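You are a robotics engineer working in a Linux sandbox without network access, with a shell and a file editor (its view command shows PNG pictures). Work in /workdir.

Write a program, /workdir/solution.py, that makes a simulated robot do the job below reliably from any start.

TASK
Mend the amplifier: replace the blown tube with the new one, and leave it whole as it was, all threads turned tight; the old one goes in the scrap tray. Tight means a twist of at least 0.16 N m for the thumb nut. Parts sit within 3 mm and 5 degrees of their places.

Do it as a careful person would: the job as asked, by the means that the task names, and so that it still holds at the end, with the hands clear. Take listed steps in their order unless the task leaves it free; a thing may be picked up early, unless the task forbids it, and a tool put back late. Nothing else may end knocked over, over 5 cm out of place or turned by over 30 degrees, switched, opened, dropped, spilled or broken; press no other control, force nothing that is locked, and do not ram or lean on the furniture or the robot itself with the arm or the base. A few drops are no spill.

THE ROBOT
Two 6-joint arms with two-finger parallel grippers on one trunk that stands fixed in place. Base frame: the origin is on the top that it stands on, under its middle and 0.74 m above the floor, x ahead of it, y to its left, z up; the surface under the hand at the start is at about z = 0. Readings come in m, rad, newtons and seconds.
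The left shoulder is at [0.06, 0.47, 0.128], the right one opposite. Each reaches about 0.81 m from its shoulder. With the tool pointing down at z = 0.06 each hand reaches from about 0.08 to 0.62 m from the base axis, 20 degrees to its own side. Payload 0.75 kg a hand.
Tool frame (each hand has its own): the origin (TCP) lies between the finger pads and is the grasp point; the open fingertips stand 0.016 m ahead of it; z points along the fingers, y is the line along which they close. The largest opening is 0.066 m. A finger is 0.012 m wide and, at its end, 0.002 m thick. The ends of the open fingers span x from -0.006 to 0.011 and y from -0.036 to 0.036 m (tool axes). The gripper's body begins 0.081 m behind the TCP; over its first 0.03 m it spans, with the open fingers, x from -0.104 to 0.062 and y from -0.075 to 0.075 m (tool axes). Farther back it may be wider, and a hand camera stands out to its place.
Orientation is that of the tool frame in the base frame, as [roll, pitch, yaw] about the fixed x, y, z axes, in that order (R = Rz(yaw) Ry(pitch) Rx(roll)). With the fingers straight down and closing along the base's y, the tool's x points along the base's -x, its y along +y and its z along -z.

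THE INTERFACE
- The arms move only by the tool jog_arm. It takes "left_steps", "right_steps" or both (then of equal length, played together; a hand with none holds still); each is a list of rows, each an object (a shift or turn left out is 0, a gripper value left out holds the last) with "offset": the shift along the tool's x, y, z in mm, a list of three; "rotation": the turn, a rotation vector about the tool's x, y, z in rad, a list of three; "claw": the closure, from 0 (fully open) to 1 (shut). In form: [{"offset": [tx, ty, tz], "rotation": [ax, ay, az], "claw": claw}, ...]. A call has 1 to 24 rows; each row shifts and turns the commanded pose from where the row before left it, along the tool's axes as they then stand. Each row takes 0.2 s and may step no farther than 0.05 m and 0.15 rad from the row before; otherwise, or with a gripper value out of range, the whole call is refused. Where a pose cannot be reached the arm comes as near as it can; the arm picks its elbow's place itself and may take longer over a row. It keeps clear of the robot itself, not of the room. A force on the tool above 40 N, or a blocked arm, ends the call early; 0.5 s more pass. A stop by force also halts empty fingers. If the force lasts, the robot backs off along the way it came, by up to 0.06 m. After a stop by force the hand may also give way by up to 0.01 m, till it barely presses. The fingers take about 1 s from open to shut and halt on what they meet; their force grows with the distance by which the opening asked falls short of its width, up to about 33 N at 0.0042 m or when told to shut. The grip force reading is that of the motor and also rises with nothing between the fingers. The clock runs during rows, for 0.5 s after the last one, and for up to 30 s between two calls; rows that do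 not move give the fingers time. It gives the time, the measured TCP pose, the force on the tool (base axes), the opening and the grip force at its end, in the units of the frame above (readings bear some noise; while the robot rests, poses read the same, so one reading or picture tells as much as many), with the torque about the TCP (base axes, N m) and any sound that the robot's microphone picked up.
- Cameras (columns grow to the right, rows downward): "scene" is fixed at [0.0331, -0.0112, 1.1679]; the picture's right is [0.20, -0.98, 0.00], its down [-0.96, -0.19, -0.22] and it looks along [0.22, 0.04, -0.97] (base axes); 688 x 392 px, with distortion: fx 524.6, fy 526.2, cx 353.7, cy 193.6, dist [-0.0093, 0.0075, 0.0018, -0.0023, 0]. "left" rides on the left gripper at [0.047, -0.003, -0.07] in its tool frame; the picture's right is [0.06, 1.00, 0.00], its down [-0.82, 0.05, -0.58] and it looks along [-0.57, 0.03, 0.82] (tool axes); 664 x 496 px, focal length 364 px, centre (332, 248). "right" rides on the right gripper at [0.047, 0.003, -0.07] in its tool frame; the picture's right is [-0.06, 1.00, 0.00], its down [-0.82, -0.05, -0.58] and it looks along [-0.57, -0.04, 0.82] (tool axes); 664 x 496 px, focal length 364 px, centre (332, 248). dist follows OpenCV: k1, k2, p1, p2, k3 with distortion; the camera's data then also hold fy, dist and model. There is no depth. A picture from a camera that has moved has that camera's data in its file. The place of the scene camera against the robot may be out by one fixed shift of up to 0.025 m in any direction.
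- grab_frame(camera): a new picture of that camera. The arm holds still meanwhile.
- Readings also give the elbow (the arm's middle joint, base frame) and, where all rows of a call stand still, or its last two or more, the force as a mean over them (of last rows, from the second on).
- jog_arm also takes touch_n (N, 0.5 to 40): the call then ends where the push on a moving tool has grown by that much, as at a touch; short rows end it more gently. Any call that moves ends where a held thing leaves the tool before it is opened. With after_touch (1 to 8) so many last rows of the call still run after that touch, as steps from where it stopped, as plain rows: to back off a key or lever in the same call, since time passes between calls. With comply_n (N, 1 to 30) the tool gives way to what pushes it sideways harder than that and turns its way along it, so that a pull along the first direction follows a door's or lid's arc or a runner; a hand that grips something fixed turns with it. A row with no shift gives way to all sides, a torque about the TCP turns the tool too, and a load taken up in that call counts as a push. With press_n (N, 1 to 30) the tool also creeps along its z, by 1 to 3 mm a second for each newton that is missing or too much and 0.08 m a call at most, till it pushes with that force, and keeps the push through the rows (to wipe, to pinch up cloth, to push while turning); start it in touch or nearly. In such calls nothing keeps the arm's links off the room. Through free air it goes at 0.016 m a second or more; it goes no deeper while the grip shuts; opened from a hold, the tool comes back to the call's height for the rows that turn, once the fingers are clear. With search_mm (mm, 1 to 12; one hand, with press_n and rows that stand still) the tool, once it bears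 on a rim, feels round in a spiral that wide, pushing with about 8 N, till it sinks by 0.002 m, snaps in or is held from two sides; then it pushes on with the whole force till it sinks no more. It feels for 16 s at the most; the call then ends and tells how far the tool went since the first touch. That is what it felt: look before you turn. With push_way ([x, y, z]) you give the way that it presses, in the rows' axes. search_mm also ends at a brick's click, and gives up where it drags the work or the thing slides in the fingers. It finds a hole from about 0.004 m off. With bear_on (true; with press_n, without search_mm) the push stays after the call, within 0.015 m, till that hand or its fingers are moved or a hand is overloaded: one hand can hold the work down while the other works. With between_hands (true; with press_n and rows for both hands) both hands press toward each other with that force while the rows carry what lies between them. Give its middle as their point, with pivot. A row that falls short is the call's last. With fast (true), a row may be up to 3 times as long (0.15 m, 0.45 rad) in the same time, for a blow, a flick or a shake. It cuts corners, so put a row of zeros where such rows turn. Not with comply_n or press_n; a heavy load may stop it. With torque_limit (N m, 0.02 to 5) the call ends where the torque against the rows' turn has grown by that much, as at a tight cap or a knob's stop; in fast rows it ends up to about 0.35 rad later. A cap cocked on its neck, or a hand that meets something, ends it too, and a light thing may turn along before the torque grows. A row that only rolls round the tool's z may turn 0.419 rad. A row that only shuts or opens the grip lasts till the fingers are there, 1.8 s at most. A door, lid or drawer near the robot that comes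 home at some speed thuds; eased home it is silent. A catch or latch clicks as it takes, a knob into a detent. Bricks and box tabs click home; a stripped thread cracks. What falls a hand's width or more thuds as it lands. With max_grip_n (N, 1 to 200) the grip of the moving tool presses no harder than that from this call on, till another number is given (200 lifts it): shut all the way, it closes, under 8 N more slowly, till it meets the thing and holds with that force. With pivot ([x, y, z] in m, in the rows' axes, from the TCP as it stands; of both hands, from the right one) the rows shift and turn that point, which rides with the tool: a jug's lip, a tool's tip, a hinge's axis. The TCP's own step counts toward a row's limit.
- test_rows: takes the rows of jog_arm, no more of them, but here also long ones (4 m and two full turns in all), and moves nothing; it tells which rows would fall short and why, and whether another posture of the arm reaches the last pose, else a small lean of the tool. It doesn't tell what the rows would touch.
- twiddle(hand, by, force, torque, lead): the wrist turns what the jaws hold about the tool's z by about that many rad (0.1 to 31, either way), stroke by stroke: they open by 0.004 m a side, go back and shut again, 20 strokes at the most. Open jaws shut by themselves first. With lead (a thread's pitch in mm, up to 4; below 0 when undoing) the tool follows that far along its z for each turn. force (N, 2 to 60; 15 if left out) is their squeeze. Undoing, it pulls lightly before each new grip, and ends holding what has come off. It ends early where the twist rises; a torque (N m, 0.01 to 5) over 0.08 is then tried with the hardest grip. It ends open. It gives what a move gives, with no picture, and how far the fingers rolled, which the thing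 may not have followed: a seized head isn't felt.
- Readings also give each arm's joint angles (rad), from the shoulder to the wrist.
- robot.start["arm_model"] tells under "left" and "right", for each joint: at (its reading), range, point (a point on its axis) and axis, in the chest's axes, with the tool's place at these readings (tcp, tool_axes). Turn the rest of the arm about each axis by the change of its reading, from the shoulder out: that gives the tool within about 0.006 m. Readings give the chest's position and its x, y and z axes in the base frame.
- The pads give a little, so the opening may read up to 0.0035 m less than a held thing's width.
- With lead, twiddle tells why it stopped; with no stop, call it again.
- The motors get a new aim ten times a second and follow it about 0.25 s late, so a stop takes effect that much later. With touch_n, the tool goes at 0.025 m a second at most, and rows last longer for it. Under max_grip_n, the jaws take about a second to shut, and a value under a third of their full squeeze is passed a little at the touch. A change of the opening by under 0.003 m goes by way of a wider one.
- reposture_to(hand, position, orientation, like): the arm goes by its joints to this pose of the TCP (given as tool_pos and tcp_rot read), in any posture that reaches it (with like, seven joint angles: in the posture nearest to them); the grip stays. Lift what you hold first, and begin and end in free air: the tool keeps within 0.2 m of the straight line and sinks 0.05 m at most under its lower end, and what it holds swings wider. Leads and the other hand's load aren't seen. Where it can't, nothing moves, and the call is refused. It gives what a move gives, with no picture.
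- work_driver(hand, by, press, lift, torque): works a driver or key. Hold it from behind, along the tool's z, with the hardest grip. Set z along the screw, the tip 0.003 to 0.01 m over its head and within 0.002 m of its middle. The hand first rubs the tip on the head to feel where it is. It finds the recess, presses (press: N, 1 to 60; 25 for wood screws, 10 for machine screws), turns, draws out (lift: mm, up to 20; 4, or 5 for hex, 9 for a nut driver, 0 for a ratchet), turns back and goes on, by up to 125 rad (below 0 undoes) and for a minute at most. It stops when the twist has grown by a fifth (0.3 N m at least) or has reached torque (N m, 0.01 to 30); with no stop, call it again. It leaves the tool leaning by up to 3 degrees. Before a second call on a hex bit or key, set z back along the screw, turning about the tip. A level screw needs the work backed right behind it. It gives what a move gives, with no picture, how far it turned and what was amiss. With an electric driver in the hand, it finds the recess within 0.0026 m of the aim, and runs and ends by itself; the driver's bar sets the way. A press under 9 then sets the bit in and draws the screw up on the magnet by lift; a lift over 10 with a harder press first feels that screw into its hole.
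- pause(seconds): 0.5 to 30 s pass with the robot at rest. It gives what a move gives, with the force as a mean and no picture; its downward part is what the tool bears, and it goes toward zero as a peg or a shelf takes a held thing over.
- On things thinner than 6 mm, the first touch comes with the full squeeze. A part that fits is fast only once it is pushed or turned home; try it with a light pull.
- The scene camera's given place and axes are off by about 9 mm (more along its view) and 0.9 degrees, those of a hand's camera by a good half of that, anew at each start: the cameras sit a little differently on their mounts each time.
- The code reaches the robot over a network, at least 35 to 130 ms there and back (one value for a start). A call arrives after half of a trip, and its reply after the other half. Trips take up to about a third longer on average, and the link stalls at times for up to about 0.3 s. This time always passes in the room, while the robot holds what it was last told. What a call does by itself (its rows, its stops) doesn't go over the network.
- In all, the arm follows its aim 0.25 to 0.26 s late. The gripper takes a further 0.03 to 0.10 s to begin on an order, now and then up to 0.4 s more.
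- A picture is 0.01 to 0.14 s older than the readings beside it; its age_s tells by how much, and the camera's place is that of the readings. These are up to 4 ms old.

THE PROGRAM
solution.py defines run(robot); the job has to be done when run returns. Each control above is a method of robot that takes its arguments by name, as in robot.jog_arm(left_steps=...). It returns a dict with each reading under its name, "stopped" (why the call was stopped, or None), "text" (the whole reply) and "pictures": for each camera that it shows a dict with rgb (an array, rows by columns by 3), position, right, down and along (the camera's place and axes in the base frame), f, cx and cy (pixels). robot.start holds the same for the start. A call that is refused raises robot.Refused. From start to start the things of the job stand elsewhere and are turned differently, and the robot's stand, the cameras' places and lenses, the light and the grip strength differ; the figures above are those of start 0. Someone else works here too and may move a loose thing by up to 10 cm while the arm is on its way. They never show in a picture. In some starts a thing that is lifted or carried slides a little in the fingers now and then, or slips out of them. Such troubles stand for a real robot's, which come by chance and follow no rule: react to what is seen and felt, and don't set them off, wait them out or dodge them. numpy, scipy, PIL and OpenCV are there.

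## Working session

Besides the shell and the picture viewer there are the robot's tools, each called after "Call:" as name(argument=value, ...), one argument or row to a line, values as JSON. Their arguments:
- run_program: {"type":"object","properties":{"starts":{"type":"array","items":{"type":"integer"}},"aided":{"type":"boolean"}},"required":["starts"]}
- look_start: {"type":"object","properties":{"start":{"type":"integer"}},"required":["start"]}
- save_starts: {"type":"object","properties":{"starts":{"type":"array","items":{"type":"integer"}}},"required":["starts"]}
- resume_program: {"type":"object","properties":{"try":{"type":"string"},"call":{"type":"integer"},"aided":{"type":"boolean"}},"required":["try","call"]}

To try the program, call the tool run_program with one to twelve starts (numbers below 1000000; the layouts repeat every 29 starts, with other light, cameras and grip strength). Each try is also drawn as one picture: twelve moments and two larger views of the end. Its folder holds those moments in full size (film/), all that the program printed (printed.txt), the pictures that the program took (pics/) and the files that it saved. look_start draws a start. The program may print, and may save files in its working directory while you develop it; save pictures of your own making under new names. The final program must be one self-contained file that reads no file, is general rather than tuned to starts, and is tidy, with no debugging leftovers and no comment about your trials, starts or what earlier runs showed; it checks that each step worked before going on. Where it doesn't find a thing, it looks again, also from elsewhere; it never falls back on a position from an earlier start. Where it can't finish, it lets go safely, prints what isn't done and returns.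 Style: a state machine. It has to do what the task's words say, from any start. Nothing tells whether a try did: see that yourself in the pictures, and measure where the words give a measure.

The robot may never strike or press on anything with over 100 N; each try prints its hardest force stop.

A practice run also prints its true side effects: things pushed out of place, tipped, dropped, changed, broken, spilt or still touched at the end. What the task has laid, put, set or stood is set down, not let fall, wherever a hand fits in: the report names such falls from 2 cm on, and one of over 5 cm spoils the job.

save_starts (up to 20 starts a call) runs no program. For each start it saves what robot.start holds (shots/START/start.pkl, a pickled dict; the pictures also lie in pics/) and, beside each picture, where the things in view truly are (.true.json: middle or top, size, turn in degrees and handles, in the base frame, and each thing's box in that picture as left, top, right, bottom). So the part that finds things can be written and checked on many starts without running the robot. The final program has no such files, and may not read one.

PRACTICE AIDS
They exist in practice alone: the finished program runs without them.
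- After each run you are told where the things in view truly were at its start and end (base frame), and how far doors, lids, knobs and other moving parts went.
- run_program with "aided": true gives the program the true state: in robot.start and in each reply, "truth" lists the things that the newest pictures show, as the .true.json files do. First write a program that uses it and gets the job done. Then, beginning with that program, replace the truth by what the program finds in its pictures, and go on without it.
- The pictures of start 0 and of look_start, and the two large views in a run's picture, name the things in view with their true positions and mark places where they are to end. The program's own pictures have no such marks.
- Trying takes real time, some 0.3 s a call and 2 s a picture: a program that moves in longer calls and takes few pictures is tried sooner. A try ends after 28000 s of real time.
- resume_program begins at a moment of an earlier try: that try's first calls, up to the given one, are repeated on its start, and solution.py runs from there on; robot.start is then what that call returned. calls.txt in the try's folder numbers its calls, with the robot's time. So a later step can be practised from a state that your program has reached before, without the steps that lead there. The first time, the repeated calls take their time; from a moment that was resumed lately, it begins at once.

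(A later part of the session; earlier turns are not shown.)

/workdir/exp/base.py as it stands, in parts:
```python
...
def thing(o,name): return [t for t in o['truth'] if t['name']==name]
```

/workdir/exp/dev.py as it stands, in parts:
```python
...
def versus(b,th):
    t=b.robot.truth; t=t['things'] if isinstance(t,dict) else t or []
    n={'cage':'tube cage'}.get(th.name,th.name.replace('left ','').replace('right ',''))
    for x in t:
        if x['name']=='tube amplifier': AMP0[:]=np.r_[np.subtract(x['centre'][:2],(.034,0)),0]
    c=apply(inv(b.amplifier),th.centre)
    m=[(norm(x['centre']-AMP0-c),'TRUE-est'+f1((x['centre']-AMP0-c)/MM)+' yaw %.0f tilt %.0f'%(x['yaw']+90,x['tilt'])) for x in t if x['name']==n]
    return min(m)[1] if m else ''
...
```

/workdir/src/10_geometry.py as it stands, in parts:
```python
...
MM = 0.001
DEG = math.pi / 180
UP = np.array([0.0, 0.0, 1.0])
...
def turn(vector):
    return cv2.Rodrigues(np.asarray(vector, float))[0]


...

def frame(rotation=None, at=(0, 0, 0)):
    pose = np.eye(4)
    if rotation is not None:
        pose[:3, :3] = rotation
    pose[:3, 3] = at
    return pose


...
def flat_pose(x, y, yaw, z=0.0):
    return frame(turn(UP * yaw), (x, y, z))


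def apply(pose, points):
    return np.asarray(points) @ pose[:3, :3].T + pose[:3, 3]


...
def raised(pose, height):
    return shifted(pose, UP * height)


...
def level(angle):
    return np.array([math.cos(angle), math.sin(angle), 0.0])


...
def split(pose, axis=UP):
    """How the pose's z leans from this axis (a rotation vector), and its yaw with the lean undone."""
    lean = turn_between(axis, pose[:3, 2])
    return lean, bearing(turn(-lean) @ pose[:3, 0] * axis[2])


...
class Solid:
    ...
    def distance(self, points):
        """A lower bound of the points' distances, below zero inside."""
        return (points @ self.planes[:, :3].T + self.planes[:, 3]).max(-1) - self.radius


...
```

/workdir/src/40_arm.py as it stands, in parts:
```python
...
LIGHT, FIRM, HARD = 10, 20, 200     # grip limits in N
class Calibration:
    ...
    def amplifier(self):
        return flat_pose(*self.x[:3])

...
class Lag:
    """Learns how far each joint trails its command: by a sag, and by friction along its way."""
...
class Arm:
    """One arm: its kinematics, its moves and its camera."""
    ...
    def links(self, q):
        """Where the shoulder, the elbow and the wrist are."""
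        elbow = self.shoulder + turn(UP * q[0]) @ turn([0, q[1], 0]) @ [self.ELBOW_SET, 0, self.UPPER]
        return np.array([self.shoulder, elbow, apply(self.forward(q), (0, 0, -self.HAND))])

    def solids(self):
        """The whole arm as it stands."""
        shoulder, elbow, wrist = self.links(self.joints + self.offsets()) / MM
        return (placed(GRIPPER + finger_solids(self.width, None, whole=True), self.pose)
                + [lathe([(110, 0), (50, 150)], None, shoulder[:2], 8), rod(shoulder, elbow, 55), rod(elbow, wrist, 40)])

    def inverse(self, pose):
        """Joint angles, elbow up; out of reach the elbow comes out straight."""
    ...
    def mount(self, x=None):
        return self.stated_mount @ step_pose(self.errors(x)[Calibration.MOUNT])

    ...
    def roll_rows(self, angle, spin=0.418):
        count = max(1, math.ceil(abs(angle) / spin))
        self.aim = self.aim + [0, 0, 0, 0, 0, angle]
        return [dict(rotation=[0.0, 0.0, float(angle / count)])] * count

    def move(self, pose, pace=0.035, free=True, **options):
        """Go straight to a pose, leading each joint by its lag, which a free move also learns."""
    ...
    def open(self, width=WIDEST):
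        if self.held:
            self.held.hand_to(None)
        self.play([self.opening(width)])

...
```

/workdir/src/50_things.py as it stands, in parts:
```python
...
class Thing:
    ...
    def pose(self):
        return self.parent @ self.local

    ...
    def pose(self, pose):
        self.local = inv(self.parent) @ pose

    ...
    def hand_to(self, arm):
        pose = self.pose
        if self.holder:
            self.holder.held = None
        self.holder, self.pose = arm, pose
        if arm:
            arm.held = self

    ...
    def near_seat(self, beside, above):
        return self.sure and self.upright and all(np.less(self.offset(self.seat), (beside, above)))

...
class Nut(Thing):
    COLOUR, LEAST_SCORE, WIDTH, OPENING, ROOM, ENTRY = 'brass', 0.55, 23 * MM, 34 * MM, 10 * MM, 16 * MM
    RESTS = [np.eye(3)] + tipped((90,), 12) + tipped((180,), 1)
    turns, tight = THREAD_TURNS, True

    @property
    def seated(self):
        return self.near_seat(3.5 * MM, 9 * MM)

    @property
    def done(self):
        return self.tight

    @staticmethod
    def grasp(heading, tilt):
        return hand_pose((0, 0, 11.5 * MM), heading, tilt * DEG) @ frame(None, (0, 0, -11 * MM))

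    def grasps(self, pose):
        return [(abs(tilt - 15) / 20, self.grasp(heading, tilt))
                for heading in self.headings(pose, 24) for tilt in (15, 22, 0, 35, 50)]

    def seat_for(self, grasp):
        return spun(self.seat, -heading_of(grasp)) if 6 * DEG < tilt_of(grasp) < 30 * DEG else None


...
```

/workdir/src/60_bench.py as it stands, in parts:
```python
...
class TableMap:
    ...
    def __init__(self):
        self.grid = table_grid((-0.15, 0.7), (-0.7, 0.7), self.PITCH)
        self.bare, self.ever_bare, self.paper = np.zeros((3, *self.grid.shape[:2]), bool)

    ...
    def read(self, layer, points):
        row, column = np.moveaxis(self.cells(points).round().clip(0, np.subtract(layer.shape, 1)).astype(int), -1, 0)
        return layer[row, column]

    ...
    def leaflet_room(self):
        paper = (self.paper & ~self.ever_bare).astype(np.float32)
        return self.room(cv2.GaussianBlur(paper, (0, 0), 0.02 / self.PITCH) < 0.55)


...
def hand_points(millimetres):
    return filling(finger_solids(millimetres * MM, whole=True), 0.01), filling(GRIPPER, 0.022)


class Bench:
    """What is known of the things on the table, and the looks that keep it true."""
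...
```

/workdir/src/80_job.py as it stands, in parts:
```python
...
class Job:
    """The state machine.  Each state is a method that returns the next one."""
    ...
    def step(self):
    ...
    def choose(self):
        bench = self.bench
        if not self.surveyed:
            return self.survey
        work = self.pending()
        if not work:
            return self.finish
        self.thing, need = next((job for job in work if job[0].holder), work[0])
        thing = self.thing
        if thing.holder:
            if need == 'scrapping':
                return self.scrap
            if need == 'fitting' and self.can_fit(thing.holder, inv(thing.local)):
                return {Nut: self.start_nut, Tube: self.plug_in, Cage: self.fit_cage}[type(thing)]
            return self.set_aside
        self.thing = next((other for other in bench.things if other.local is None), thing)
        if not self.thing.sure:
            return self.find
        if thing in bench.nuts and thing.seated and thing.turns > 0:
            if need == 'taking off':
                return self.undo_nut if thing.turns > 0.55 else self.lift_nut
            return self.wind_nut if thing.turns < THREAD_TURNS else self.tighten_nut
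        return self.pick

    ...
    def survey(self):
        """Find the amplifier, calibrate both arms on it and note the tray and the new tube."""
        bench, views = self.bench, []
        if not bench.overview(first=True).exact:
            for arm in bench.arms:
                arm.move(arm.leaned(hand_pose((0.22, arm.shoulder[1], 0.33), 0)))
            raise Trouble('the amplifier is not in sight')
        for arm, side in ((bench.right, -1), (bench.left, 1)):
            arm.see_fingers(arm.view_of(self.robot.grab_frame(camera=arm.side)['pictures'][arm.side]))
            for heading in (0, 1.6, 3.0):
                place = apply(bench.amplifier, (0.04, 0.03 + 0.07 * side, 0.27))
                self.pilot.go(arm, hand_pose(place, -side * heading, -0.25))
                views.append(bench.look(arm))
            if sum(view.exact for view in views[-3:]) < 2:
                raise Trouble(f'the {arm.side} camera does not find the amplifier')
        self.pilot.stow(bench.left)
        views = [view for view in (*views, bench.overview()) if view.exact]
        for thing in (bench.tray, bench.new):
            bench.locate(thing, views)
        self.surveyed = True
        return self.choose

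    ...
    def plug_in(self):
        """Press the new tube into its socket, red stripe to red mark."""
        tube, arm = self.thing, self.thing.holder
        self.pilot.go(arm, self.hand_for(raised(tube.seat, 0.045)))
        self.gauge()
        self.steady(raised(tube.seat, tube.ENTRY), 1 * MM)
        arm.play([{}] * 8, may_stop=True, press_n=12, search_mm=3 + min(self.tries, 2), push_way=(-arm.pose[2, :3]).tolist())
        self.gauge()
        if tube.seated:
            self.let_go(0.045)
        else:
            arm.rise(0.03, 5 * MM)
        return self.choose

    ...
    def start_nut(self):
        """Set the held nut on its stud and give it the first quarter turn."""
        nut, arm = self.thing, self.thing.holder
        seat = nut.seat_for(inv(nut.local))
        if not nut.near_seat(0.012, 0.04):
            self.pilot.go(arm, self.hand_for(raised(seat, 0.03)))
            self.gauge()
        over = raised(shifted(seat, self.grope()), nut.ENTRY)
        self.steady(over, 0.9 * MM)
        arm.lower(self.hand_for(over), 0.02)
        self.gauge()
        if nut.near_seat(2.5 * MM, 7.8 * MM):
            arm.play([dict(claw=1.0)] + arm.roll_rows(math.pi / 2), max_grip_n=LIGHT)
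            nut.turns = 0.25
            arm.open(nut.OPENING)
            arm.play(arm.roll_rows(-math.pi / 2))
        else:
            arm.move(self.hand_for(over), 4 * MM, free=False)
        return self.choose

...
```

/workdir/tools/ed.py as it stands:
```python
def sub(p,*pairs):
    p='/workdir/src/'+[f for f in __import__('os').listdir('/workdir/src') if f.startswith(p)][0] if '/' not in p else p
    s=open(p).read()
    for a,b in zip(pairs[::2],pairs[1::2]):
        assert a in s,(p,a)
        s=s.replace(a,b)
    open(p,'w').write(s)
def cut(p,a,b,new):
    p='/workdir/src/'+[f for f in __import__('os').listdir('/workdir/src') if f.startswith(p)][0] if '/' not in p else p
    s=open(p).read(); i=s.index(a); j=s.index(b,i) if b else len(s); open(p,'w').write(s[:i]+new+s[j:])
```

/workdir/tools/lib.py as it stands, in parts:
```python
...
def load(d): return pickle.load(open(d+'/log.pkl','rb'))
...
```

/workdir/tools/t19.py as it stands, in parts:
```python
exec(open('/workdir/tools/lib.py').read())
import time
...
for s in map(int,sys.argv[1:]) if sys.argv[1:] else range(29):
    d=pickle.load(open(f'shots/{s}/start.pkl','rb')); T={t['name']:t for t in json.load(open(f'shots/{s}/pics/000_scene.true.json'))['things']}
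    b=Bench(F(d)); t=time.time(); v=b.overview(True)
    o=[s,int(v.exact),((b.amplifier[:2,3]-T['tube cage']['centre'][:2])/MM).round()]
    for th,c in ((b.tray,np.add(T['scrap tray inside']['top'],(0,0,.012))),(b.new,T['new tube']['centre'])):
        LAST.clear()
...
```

```bash
cd /workdir && cat > tools/mock.py <<'E'
exec(open('/workdir/tools/lib.py').read())
import time,types,traceback
def ps(T): l,h=split(T,-UP); return '%s t%.0f h%.0f'%((T[:3,3]/MM).round().astype(int).tolist(),norm(l)/DEG,h/DEG)
class R(Fake):
    class Refused(Exception): pass
    n=0
    def grab_frame(s,camera): return s.start
def play(s,rows,may_stop=False,**o):
    job.robot.n+=1
    for r in rows:
        assert norm(r.get('offset',0))<50.01 and norm(r.get('rotation',0))<(.15 if 'offset' in r else .419),r
        if 'claw' in r: s.width=job.thing.WIDTH if r['claw']==1 else (1-r['claw'])*.066
    assert len(rows)<=24 or not o
    if 'search_mm' in o: s.aim=s.inverse(raised(s.pose,-.016))
    s.joints=s.aim.copy(); s.torque=np.array([0,0,.3*(getattr(job.thing,'turns',0)>5.5)]); s.force=np.zeros(3)
    lee=min((s.joints-s.LOWEST).min(),(s.HIGHEST-s.joints).min())
    if lee<-.05: out.append('LIMIT%.2f in %s'%(lee,job.state.__name__))
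Arm.play=play; Lag.lead=lambda s,w:np.zeros(6); Arm.see_fingers=lambda s,v:True; Arm.view_of=lambda s,p:None
def lower(s,pose,depth): s.move(raised(pose,-{'start_nut':.010,'fit_cage':.016}.get(job.state.__name__,.007))); out.append('>'+s.side[0]+ps(s.pose)) if job.state.__name__ in('set_aside','scrap') and (V or 'nut' not in job.thing.name or s.pose[2,3]<.05) else 0
Arm.lower=lower
_g=Arm.grip
def grip(s): _g(s); out.append('<'+s.side[0]+ps(s.pose)) if V or job.thing.name=='new tube' else 0
Arm.grip=grip
Bench.look=lambda b,arm:types.SimpleNamespace(exact=True,pose=arm.pose@arm.mount())
_ov=Bench.overview
def ov(b,first=False):
    if first:
        _ov(b,True); b.new.pose=NEW; b.tray.pose=TR; v=_ov(b); b.new.local=b.tray.local=None
        err=np.subtract(T['tube cage']['centre'][:2],b.calibration.x[:2]); b.calibration.x[:3]=*T['tube cage']['centre'][:2],0
        for n in('bare','ever_bare','paper'): setattr(b.table,n,np.roll(getattr(b.table,n),np.round(err/b.table.PITCH).astype(int),(0,1)))
        g=b.table.grid; a=g-b.amplifier[:3,3]
        b.table.bare|=(a[...,0]<.14)&(a[...,1]<.17)&(a[...,1]>-.46)&(g[...,0]>-.03)&(norm(g-[.06,-.47,0],axis=-1)>.12)
    return types.SimpleNamespace(exact=True)
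Bench.overview=ov
def locate(b,th,views,anywhere=True):
    if th.local is None: th.pose=NEW if th is b.new else TR
    if th in b.nuts and th.near_seat(.004,.01): th.local=raised(th.seat,(6-th.turns)*MM)
    return True
Bench.locate=locate; Bench.gauge=lambda *a:True
V='-v' in sys.argv; rng=np.random.default_rng(int(os.environ.get('SEED',0)))
for s in [int(a) for a in sys.argv[1:] if a[0]!='-'] or range(29):
    d=pickle.load(open(f'shots/{s}/start.pkl','rb')); T={t['name']:t for t in json.load(open(f'shots/{s}/pics/000_scene.true.json'))['things']}
    n=T['new tube']; rot=turn(UP*(n['yaw']+90)*DEG)
    if '-r' in sys.argv: rot=turn(UP*rng.uniform(0,7))
    if n['tilt']>5: rot=turn(level({4:90,8:0,18:20,27:15}[s]*DEG+math.pi/2+('-r' in sys.argv and s!=8)*rng.uniform(0,7))*n['tilt']*DEG)@rot
    NEW=frame(rot,n['centre']-rot[:,2]*.043); TR=flat_pose(*T['scrap tray inside']['top'][:2],0)
    job=Job(R(d)); out=[]; t=time.time(); slow=(0,'')
    while job.state:
        t1=time.time(); nm=job.state.__name__; k=len(job.troubles); job.step(); slow=max(slow,(round(time.time()-t1),nm))
        if job.troubles[k:]: out.append('!!'+nm+':'+job.troubles[-1]); break
    print(s,*out,'calls',job.robot.n,'%.0fs'%(time.time()-t),slow)
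E
python3 tools/mock.py 0 -v; timeout 560 python3 tools/mock.py | grep -v mended
```

```text
0 <l[297, -1, 88] t15 h-90 >l[212, -6, 22] t15 h15 <r[297, -259, 88] t15 h90 >r[335, -258, 80] t15 h90 <r[297, -130, 182] t0 h90 >r[165, -190, 124] t0 h90 <r[299, -130, 125] t0 h0 !!scrap:the hand cannot get into the scrap tray calls 101 4s (2, 'survey')
0 >l[212, -6, 22] t15 h15 >r[165, -190, 124] t0 h90 !!scrap:the hand cannot get into the scrap tray calls 101 4s (2, 'survey')
1 >l[162, 44, 22] t15 h15 >r[120, -160, 124] t0 h90 !!scrap:the hand cannot get into the scrap tray calls 101 3s (2, 'survey')
2 >l[177, 45, 22] t15 h-0 >r[120, -160, 124] t0 h90 !!scrap:the hand cannot get into the scrap tray calls 101 3s (1, 'survey')
3 >r[45, -205, 124] t0 h120 !!scrap:the hand cannot get into the scrap tray calls 99 3s (1, 'survey')
4 >r[135, -175, 124] t0 h90 >r[329, 147, 56] t48 h30 !!pick:no hand can get at the new tube calls 107 4s (2, 'scrap')
5 >l[212, -105, 22] t15 h0 !!undo_nut:the left hand has no free way calls 45 2s (1, 'survey')
6 >l[162, 44, 22] t15 h15 >r[120, -160, 124] t0 h90 !!scrap:the hand cannot get into the scrap tray calls 99 3s (1, 'survey')
7 >l[162, -6, 22] t15 h15 >r[105, -175, 124] t0 h90 !!scrap:the hand cannot get into the scrap tray calls 101 4s (2, 'survey')
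Stopped because the step pick keeps failing.
Not done: fitting the right thumb nut.
Not done: fitting the left thumb nut.
8 >r[105, -175, 124] t0 h90 >r[345, 157, 51] t54 h30 <r[191, 4, 57] t18 h0 >r[26, -100, 66] t15 h24 <r[26, -98, 66] t0 h60 !!pick:the step pick keeps failing calls 339 7s (2, 'scrap')
Stopped because the step pick keeps failing.
Not done: fitting the right thumb nut.
Not done: fitting the left thumb nut.
9 >r[0, -190, 124] t0 h120 >r[226, 151, 51] t54 h15 <l[138, 236, 66] t0 h-66 >l[64, 53, 66] t0 h-105 <r[64, 53, 66] t0 h-105 !!pick:the step pick keeps failing calls 339 6s (1, 'survey')
10 >r[-30, -220, 124] t0 h60 !!scrap:the hand cannot get into the scrap tray calls 94 3s (1, 'survey')
11 >l[197, -105, 22] t15 h-0 !!undo_nut:the left hand has no free way calls 47 2s (1, 'survey')
12 >r[15, -190, 124] t0 h60 !!scrap:the hand cannot get into the scrap tray calls 96 3s (1, 'survey')
13 >r[45, -190, 124] t0 h90 !!scrap:the hand cannot get into the scrap tray calls 99 3s (1, 'survey')
14 >l[162, 44, 22] t15 h15 >r[135, -250, 124] t0 h120 !!scrap:the hand cannot get into the scrap tray calls 101 3s (2, 'survey')
15 >l[162, 45, 22] t15 h-0 >r[120, -175, 124] t0 h90 !!scrap:the hand cannot get into the scrap tray calls 99 3s (2, 'survey')
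16 !!undo_nut:the left hand has no free way calls 45 2s (2, 'survey')
17 >r[-30, -220, 124] t0 h60 !!scrap:the hand cannot get into the scrap tray calls 98 3s (1, 'survey')
18 >r[-15, -190, 124] t0 h120 >r[226, 151, 51] t54 h15 <l[116, 264, 19] t32 h20 >l[63, 64, 64] t60 h-66 !!pick:the right hand has no free way calls 120 4s (1, 'survey')
19 >l[212, -6, 22] t15 h15 >r[150, -250, 124] t0 h120 !!scrap:the hand cannot get into the scrap tray calls 101 3s (2, 'survey')
20 >r[135, -205, 124] t0 h90 !!scrap:the hand cannot get into the scrap tray calls 98 4s (2, 'survey')
21 >l[162, 44, 22] t15 h15 >r[120, -175, 124] t0 h90 !!scrap:the hand cannot get into the scrap tray calls 101 3s (2, 'survey')
22 >r[-30, -235, 124] t0 h60 !!scrap:the hand cannot get into the scrap tray calls 94 3s (1, 'survey')
23 >l[162, -55, 22] t15 h0 !!undo_nut:the left hand has no free way calls 47 2s (1, 'survey')
24 >r[-30, -220, 124] t0 h60 !!scrap:the hand cannot get into the scrap tray calls 96 3s (1, 'survey')
25 >l[162, 45, 22] t15 h0 >r[120, -160, 124] t0 h90 !!scrap:the hand cannot get into the scrap tray calls 101 3s (1, 'survey')
26 >r[90, -175, 124] t0 h90 !!scrap:the hand cannot get into the scrap tray calls 101 3s (1, 'survey')
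27 >r[120, -160, 124] t0 h90 >r[329, 147, 56] t48 h30 <l[133, 217, 20] t32 h15 !!set_aside:there is no free place for the new tube calls 115 5s (2, 'scrap')
28 >l[177, 45, 22] t15 h-0 >r[120, -160, 124] t0 h90 !!scrap:the hand cannot get into the scrap tray calls 101 3s (1, 'survey')
```

```bash
cd /workdir && python3 - <<'E'
exec(open('/workdir/tools/ed.py').read())
sub('80','''            arm.play([dict(claw=1.0)] + arm.roll_rows(math.pi / 2), max_grip_n=LIGHT)
            nut.turns = 0.25
''','''            nut.hand_to(None)
            nut.turns = 0.25
            arm.play([dict(claw=1.0)] + arm.roll_rows(math.pi / 2), max_grip_n=LIGHT)
''')
sub('50','34 * MM, 10 * MM','34 * MM, 7 * MM')
E
cat >> tools/mock.py <<'E'
def why(arm,pose,without=None,width=None,load=None):
    b=job.bench; S=b.solids(without); f,body=hand_points(round((width or arm.width)/MM)); o=[]
    for n,P in (('fing',apply(pose,f)),('body',apply(pose,body)),('load',apply(pose@load.local,load.points) if load else None),('fore',np.linspace(*arm.links(arm.inverse(pose))[1:],6))):
        if P is not None:
            d,k=min((x.distance(P).min(),k) for k,x in enumerate(S)); o.append('%s z%.0f leaf%.0f %.0f@%s'%(n,P[:,2].min()/MM,np.maximum(b.table.read(b.table.leaflet_room(),P),P[:,2]-.27).min()/MM,d/MM,(S[k].middle/MM).round()))
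    print(ps(pose),'q',np.round(arm.inverse(pose),2).tolist(),*o,sep=' | ')
if 'X' in os.environ: exec(os.environ['X'])
E
X='
b=job.bench;arm=b.right;tube=b.old
for heading,slope,ahead in ((15,33,10),(15,36,10),(15,39,10),(15,36,0),(15,42,20),(0,36,20),(30,42,10)):
    heading*=DEG
    pose = flat_pose(0, 0, heading) @ frame(turn([0, (slope - 90) * DEG, 0]))
    pose[:3, 3] = level(heading) * ahead * MM - apply(pose, tube.middle)
    pose = b.tray.pose @ raised(pose, TRAY_FLOOR - apply(pose, tube.points)[:, 2].min()); why(arm,pose@inv(tube.local),tube,tube.OPENING,tube)
' python3 tools/mock.py 1; X='
b=job.bench;arm=b.left
for h in (0,.02,.05,.1,.15,.2): why(arm,arm.leaned(raised(arm.pose,h)))
' python3 tools/mock.py 16
```

```text
1 >r[120, -160, 124] t0 h90 !!scrap:the hand cannot get into the scrap tray calls 99 3s (2, 'survey')
[335, 153, 49] t57 h15 | q | [1.38, 1.11, 0.63, -1.01, 1.1, 1.47] | fing z33 leaf46 11@[342. 112.  16.] | body z35 leaf0 8@[287. -80.  33.] | load z4 leaf82 15@[342. 197.  16.] | fore z157 leaf24 57@[ 120. -160.  114.]
[335, 153, 51] t54 h15 | q | [1.37, 1.12, 0.58, -0.93, 1.12, 1.39] | fing z35 leaf48 13@[342. 112.  16.] | body z42 leaf0 15@[287. -80.  33.] | load z4 leaf85 15@[342. 197.  16.] | fore z168 leaf18 60@[ 120. -160.  114.]
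[336, 153, 53] t51 h15 | q | [1.36, 1.14, 0.5, -0.85, 1.16, 1.31] | fing z37 leaf49 13@[342. 112.  16.] | body z49 leaf0 22@[287. -80.  33.] | load z4 leaf85 16@[342. 197.  16.] | fore z179 leaf13 60@[ 120. -160.  114.]
[326, 151, 51] t54 h15 | q | [1.38, 1.08, 0.65, -0.95, 1.12, 1.43] | fing z35 leaf38 11@[342. 112.  16.] | body z42 leaf0 15@[287. -80.  33.] | load z4 leaf75 18@[342. 197.  16.] | fore z168 leaf26 66@[ 120. -160.  114.]
[347, 156, 56] t48 h15 | q | [1.33, 1.27, 0.2, -0.75, 1.28, 1.15] | fing z39 leaf61 13@[342. 197.  16.] | body z56 leaf0 24@[274. 155.  16.] | load z4 leaf95 9@[410. 155.  16.] | fore z159 leaf7 28@[ 120. -160.  114.]
[345, 155, 51] t54 h-0 | q | [1.38, 1.31, 0.2, -0.93, 1.45, 1.4] | fing z35 leaf64 14@[342. 197.  16.] | body z42 leaf0 15@[287. -80.  33.] | load z4 leaf95 5@[410. 155.  16.] | fore z147 leaf12 16@[ 120. -160.  114.]
[337, 152, 56] t48 h30 | q | [1.31, 0.93, 0.87, -0.78, 0.84, 1.17] | fing z39 leaf41 14@[287. -80.  33.] | body z56 leaf0 13@[330.  45.  68.] | load z4 leaf87 8@[342. 197.  16.] | fore z189 leaf45 86@[ 120. -160.  114.]
16 !!undo_nut:the left hand has no free way calls 45 2s (1, 'survey')
[236, -53, 130] t15 h-120 | q | [-1.17, 0.6, 1.03, -0.21, 1.36, 0.95] | fing z114 leaf41 14@[ 283. -105.   82.] | body z182 leaf11 50@[ 197. -180.  172.] | fore z323 leaf58 134@[ 197. -180.  172.]
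[236, -53, 150] t15 h-120 | q | [-1.17, 0.6, 0.97, -0.21, 1.42, 0.94] | fing z134 leaf41 22@[ 283. -105.   85.] | body z202 leaf11 58@[ 197. -180.  172.] | fore z342 leaf72 154@[ 197. -180.  172.]
[236, -53, 180] t15 h-120 | q | [-1.17, 0.61, 0.85, -0.21, 1.52, 0.92] | fing z164 leaf41 27@[ 197. -180.  107.] | body z232 leaf11 81@[ 197. -180.  172.] | fore z340 leaf70 177@[ 197. -180.  172.]
[236, -53, 230] t15 h-120 | q | [-1.17, 0.69, 0.54, -0.21, 1.75, 0.87] | fing z214 leaf41 58@[ 197. -180.  107.] | body z282 leaf30 110@[ 197. -180.  172.] | fore z322 leaf52 214@[ 197. -180.  172.]
[236, -53, 280] t21 h-121 | q | [-1.17, 0.61, 0.53, -0.22, 1.7, 0.88] | fing z261 leaf41 76@[ 197. -180.  172.] | body z322 leaf67 141@[ 197. -180.  172.] | fore z340 leaf70 245@[ 197. -180.  172.]
[236, -53, 330] t29 h-122 | q | [-1.16, 0.53, 0.52, -0.23, 1.63, 0.89] | fing z309 leaf58 120@[ 197. -180.  172.] | body z361 leaf91 172@[ 197. -180.  172.] | fore z357 leaf87 268@[ 197. -180.  172.]
```

```bash
cd /workdir; ls; ls src tools exp runs; wc -l src/* solution.py
```

```text
__pycache__
exp
old
pics
runs
shots
solution.py
src
start0
tools
view
exp:
base.py
common.py
dev.py
e1.py
e10.py
e11.py
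e12.py
e13.py
e14.py
e2.py
e3.py
e4.py
e5.py
e6.py
e7.py
e8.py
e9.py

runs:
003_start0
004_start1
004_start33
004_start37
005_start4
006_start1
007_start0
008_start0
009_start0
010_start0
011_start0
012_start0
013_start0
014_start0
015_start0
015_start4
016_start0
017_start0
018_start0
019_start0

src:
10_geometry.py
20_shapes.py
30_vision.py
40_arm.py
50_things.py
60_bench.py
70_moves.py
80_job.py

tools:
ba.py
build
ed.py
kin.py
last
lib.py
mock.py
mont.py
pics.py
show
summ.py
t1.py
t10.py
t11.py
t12.py
t13.py
t14.py
t15.py
t16.py
t17.py
t18.py
t19.py
t2.py
t3.py
t4.py
t5.py
t6.py
t7.py
t8.py
t9.py
vis.py
   203 src/10_geometry.py
    83 src/20_shapes.py
   260 src/30_vision.py
   275 src/40_arm.py
   182 src/50_things.py
   238 src/60_bench.py
    82 src/70_moves.py
   469 src/80_job.py
  1905 solution.py
  3697 total
```

```bash
cd /workdir; cat src/10_geometry* src/20_shapes*
```

```text
"""Replace the blown tube of the amplifier.

The job is a state machine (class Job, at the end).  Things are found by fitting outlines of
their known shapes to the pictures.  The same fits calibrate the arms' joints and the hand
cameras while the job runs, so poses below are true poses unless they are called readings.
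"""
import collections
import copy
import functools
import itertools
import math

import cv2
import numpy as np
from numpy.linalg import inv, norm
from scipy.spatial import ConvexHull
from scipy.spatial.transform import Rotation

MM = 0.001
DEG = math.pi / 180
UP = np.array([0.0, 0.0, 1.0])


class Trouble(Exception):
    """A step did not work."""


# ---------------------------------------------------------------- geometry

def turn(vector):
    return cv2.Rodrigues(np.asarray(vector, float))[0]


def turn_of(matrix):
    return Rotation.from_matrix(matrix[:3, :3]).as_rotvec()


def frame(rotation=None, at=(0, 0, 0)):
    pose = np.eye(4)
    if rotation is not None:
        pose[:3, :3] = rotation
    pose[:3, 3] = at
    return pose


def step_pose(step):
    return frame(turn(step[:3]), step[3:])


def pose_step(pose):
    return np.r_[turn_of(pose), pose[:3, 3]]


def flat_pose(x, y, yaw, z=0.0):
    return frame(turn(UP * yaw), (x, y, z))


def apply(pose, points):
    return np.asarray(points) @ pose[:3, :3].T + pose[:3, 3]


def spun(pose, angle):
    """The pose turned about its own z."""
    return pose @ flat_pose(0, 0, angle)


def shifted(pose, shift):
    return frame(pose[:3, :3], pose[:3, 3] + shift)


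def raised(pose, height):
    return shifted(pose, UP * height)


def swung(pose, vector, centre):
    """The pose turned by a rotation vector about a point."""
    rotation = turn(vector)
    return frame(rotation, centre - rotation @ centre) @ pose


def unit(vectors):
    return vectors / np.maximum(norm(vectors, axis=-1, keepdims=True), 1e-12)


def wrap(angle):
    return (angle + math.pi) % (2 * math.pi) - math.pi


def bearing(vector):
    return math.atan2(vector[1], vector[0])


def level(angle):
    return np.array([math.cos(angle), math.sin(angle), 0.0])


def turn_between(a, b):
    """The shortest rotation vector that takes direction a to direction b."""
    axis = np.cross(a, b)
    return unit(axis) * math.atan2(norm(axis), np.dot(a, b))


def split(pose, axis=UP):
    """How the pose's z leans from this axis (a rotation vector), and its yaw with the lean undone."""
    lean = turn_between(axis, pose[:3, 2])
    return lean, bearing(turn(-lean) @ pose[:3, 0] * axis[2])


def circle(count):
    return wrap(np.arange(count) * 2 * math.pi / count)


def ramp(value, zero, one):
    return np.clip((value - zero) / (one - zero), 0, 1)


def hand_pose(at, heading, tilt=0.0):
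    """Fingers down, the camera looking toward heading; tilt leans the fingers that way."""
    return frame(turn(UP * heading) @ turn([0, -tilt, 0]) @ np.diag([-1.0, 1.0, -1.0]), at)


class Solid:
    """The convex hull of points, rounded by a radius.  Without a colour it only hides things."""

    def __init__(self, points, colour=None, radius=0.0):
        self.points, self.colour, self.radius = np.asarray(points, float), colour, radius
        hull = ConvexHull(self.points)
        faces = hull.equations
        face, corner = np.nonzero(hull.neighbors > np.arange(len(faces))[:, None])
        other = hull.neighbors[face, corner]
        sharp = (faces[face, :3] * faces[other, :3]).sum(1) < 0.99999
        self.edges = np.c_[hull.simplices[face, corner - 1], hull.simplices[face, corner - 2]][sharp]
        self.sides = faces[np.c_[face, other][sharp]]
        self.planes = np.unique(faces.round(7), axis=0)
        self.middle = self.points.mean(0)
        self.size = norm(self.points - self.middle, axis=1).max() + radius

    def moved(self, pose):
        result, back = copy.copy(self), inv(pose)
        result.points, result.middle = apply(pose, self.points), apply(pose, self.middle)
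        result.sides, result.planes = self.sides @ back, self.planes @ back
        return result

    def outline(self, eye, gap):
        """Points of the outline seen from eye, gap rad apart, and their outward normals."""
        facing = self.sides[..., :3] @ eye + self.sides[..., 3] > 0
        a, b = self.points[self.edges[facing[:, 0] != facing[:, 1]].T]
        normal = unit(np.cross(a - eye, b - eye))
        normal *= -np.sign(normal @ (self.middle - eye))[:, None]
        count = np.maximum(1, np.round(norm(unit(a - eye) - unit(b - eye), axis=1) / gap)).astype(int)
        edge = np.repeat(np.arange(len(a)), count)
        share = (np.arange(len(edge)) - (np.cumsum(count) - count)[edge] + 0.5) / count[edge]
        return a[edge] + (b - a)[edge] * share[:, None] + normal[edge] * self.radius, normal[edge]

    def blocks(self, eye, points, length=1.0):
        """Which rays from eye through the points meet the solid, up to length times as far."""
        slope = (points - eye) @ self.planes[:, :3].T
        room = self.radius - self.planes[:, :3] @ eye - self.planes[:, 3]
        cut = room / np.where(abs(slope) < 1e-12, 1e-12, slope)
        enter = np.where(slope < 0, cut, 0).max(1, initial=0)
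        leave = np.where(slope >= 0, cut, length).min(1, initial=length)
        return enter < leave

    def distance(self, points):
        """A lower bound of the points' distances, below zero inside."""
        return (points @ self.planes[:, :3].T + self.planes[:, 3]).max(-1) - self.radius


def box(xs, ys, zs, colour=None, radius=0.0):
    """A box from its ranges in mm."""
    ranges = [(low + radius, high - radius) for low, high in (xs, ys, zs)]
    return Solid(np.array(list(itertools.product(*ranges))) * MM, colour, radius * MM)


def lathe(profile, colour=None, at=(0, 0), sides=20):
    """An upright round solid from (radius, height) pairs in mm."""
    ring = np.array([level(a) for a in circle(sides)]) / math.cos(math.pi / sides)
    return Solid(np.vstack([ring * r + [*at, z] for r, z in profile]) * MM, colour)


def rod(a, b, radius, colour=None, sides=8):
    """A round bar between two points, in mm."""
    a, way = np.asarray(a), np.subtract(b, a)
    bar = lathe([(radius, 0), (radius, norm(way))], colour, sides=sides)
    return bar.moved(frame(turn(turn_between(UP, way)), a * MM))


def placed(solids, pose):
    return [solid.moved(pose) for solid in solids]


def corners(solids):
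    return np.vstack([solid.points for solid in solids])


def filling(solids, gap=0.016):
    """The solids' corners, and points about gap apart between them."""
    share = np.linspace(0, 1, 17)[:, None, None, None]
    inner = np.vstack([(s.points * share + s.points[:, None] * (1 - share)).reshape(-1, 3) for s in solids])
    cells = np.round(inner / gap) @ [1, 1e3, 1e6]
    return np.vstack([corners(solids), inner[np.unique(cells, return_index=True)[1]]])


# ---------------------------------------------------------------- shapes
# The amplifier's frame is on the table under the middle socket, x toward the transformers.
# A loose thing's frame is at its foot.  A tube's red stripe faces along its -x.

TABLE_RGB = np.array([116, 145, 112])
DECK = 58 * MM
STUD_Y = 126 * MM
THREAD_PITCH = 1 * MM
THREAD_TURNS = 6

CHASSIS = [
    box((-40, 120), (-150, 150), (8, 58), 'red', 4),
    box((73.7, 98.3), (-109.5, -30.5), (58, 123.5), 'dark'),
    box((73.7, 98.3), (44.5, 105.5), (58, 111.3), 'dark'),
    box((58, 114), (-104, -36), (58, 118)),
    box((58, 114), (49, 101), (58, 106)),
    lathe([(13.2, 109.7), (13.2, 110)], 'light', (90, 4)),
    lathe([(13.2, 58), (9, 100)], None, (90, 4)),
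    box((-41, -40), (-143, 143), (0, 49)),
    box((-53, -40), (10, 85), (22, 44)),
]
STUD = [lathe([(2.75, 0), (2.75, 9.5)], 'light', sides=10)]
TUBE_BODY = [
    lathe([(4, 0), (9, 2), (9, 12)], sides=8),
    lathe([(15.8, 12), (15.8, 30)], 'black'),
    lathe([(15.65, 30), (13, 34)], 'grey'),
    lathe([(6, 34), (6, 68)], sides=6),
]
BALL = np.array([(1, 68), (1, 70), (0.94, 76), (0.78, 81.2), (0.53, 85.2), (0.22, 87.5)])
OLD_TUBE = TUBE_BODY + [lathe(BALL * (14.45, 1), 'grey')]
NEW_TUBE = TUBE_BODY + [lathe(BALL * (13.7, 1), 'grey')]
UNDER_CAGE = [
    lathe([(16.1, 58), (16.1, 70)], 'light'),
    lathe([(16.1, 58), (16.1, 70)], 'light', (0, -56)),
    lathe([(15.5, 71), (14.3, 135), (6, 145)], None, (0, -56), 10),
    lathe([(11.9, 62), (11.9, 108)], 'light', (0, 56)),
    lathe([(14.3, 58), (14.3, 62)], 'light', (0, 56)),
]
CAGE = [
    box((-29, 29), (-88, 88), (0, 98), 'dark'),
    box((-16, 16), (-140, 140), (0, 2), 'dark'),
    box((-6, 6), (-52, 52), (98, 131)),
]
NUT = [
    lathe([(12.4, 6), (12.4, 15)], 'brass'),
    lathe([(6, 0), (6, 6)], 'brass', sides=10),
    lathe([(3.15, 15), (3.15, 15.05)], 'black', sides=12),
]
TRAY = [Solid(corners([lathe([(12.6, z), (12.6, z + 0.1)], None, (x * a, y * b), 12)
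                       for x, y, z in ((50, 29, 0), (57.5, 32, 31.5)) for a in (1, -1) for b in (1, -1)]), 'yellow')]
TRAY_WALLS = [box(*sides, (0, 32), 'yellow') for sides in (
    ((-70, -65), (-45, 45)), ((65, 70), (-45, 45)), ((-70, 70), (-45, -40)), ((-70, 70), (40, 45)))]
TRAY_FLOOR = 4 * MM

TUBE_SEAT = flat_pose(0, 0, 0, 59 * MM)
CAGE_SEAT = flat_pose(0, 0, 0, DECK)
NUT_SEATS = dict(left=flat_pose(0, STUD_Y, -90 * DEG, 60 * MM), right=flat_pose(0, -STUD_Y, 90 * DEG, 60 * MM))

# The robot's trunk in the base frame, and a gripper's body in its tool frame.
TRUNK = [
    lathe([(50, 0), (50, 35)], 'grey'),
    box((-33, 33), (-33, 33), (35, 70)),
    lathe([(30, 70), (25, 100)], sides=8),
    rod((-2, 0, 100), (-69, 0, 300), 16.3, 'dark', 16),
    rod((-67, 0, 295), (-190, 0, 660), 23),
]
GRIPPER = [
    box((-40, 32), (-75, 75), (-110, -81)),
    box((-104, 0), (-22, 22), (-150, -101)),
    box((32, 62), (-16, 16), (-95, -70)),
    box((-38, 38), (-38, 38), (-235, -110)),
]


def finger_solids(width, colour='black', whole=False):
    """The fingers in the tool frame: their tapered ends, or the whole of them."""
    layers = [((-0.3, 9.4), (-0.55, 1.1), 14.6), ((-14.9, 18.3), (3.1, 21.0), -30.0)]
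    if whole:
        layers += [((-22, 23), (4.5, 27), -47.0), ((-28, -10), (6.3, 27), -70.0)]
    points = np.array([[x, y, z] for xs, ys, z in layers for x in xs for y in ys]) * MM + [0, width / 2, 0]
    return [Solid(points * [1, side, 1], colour) for side in (1, -1)]
```

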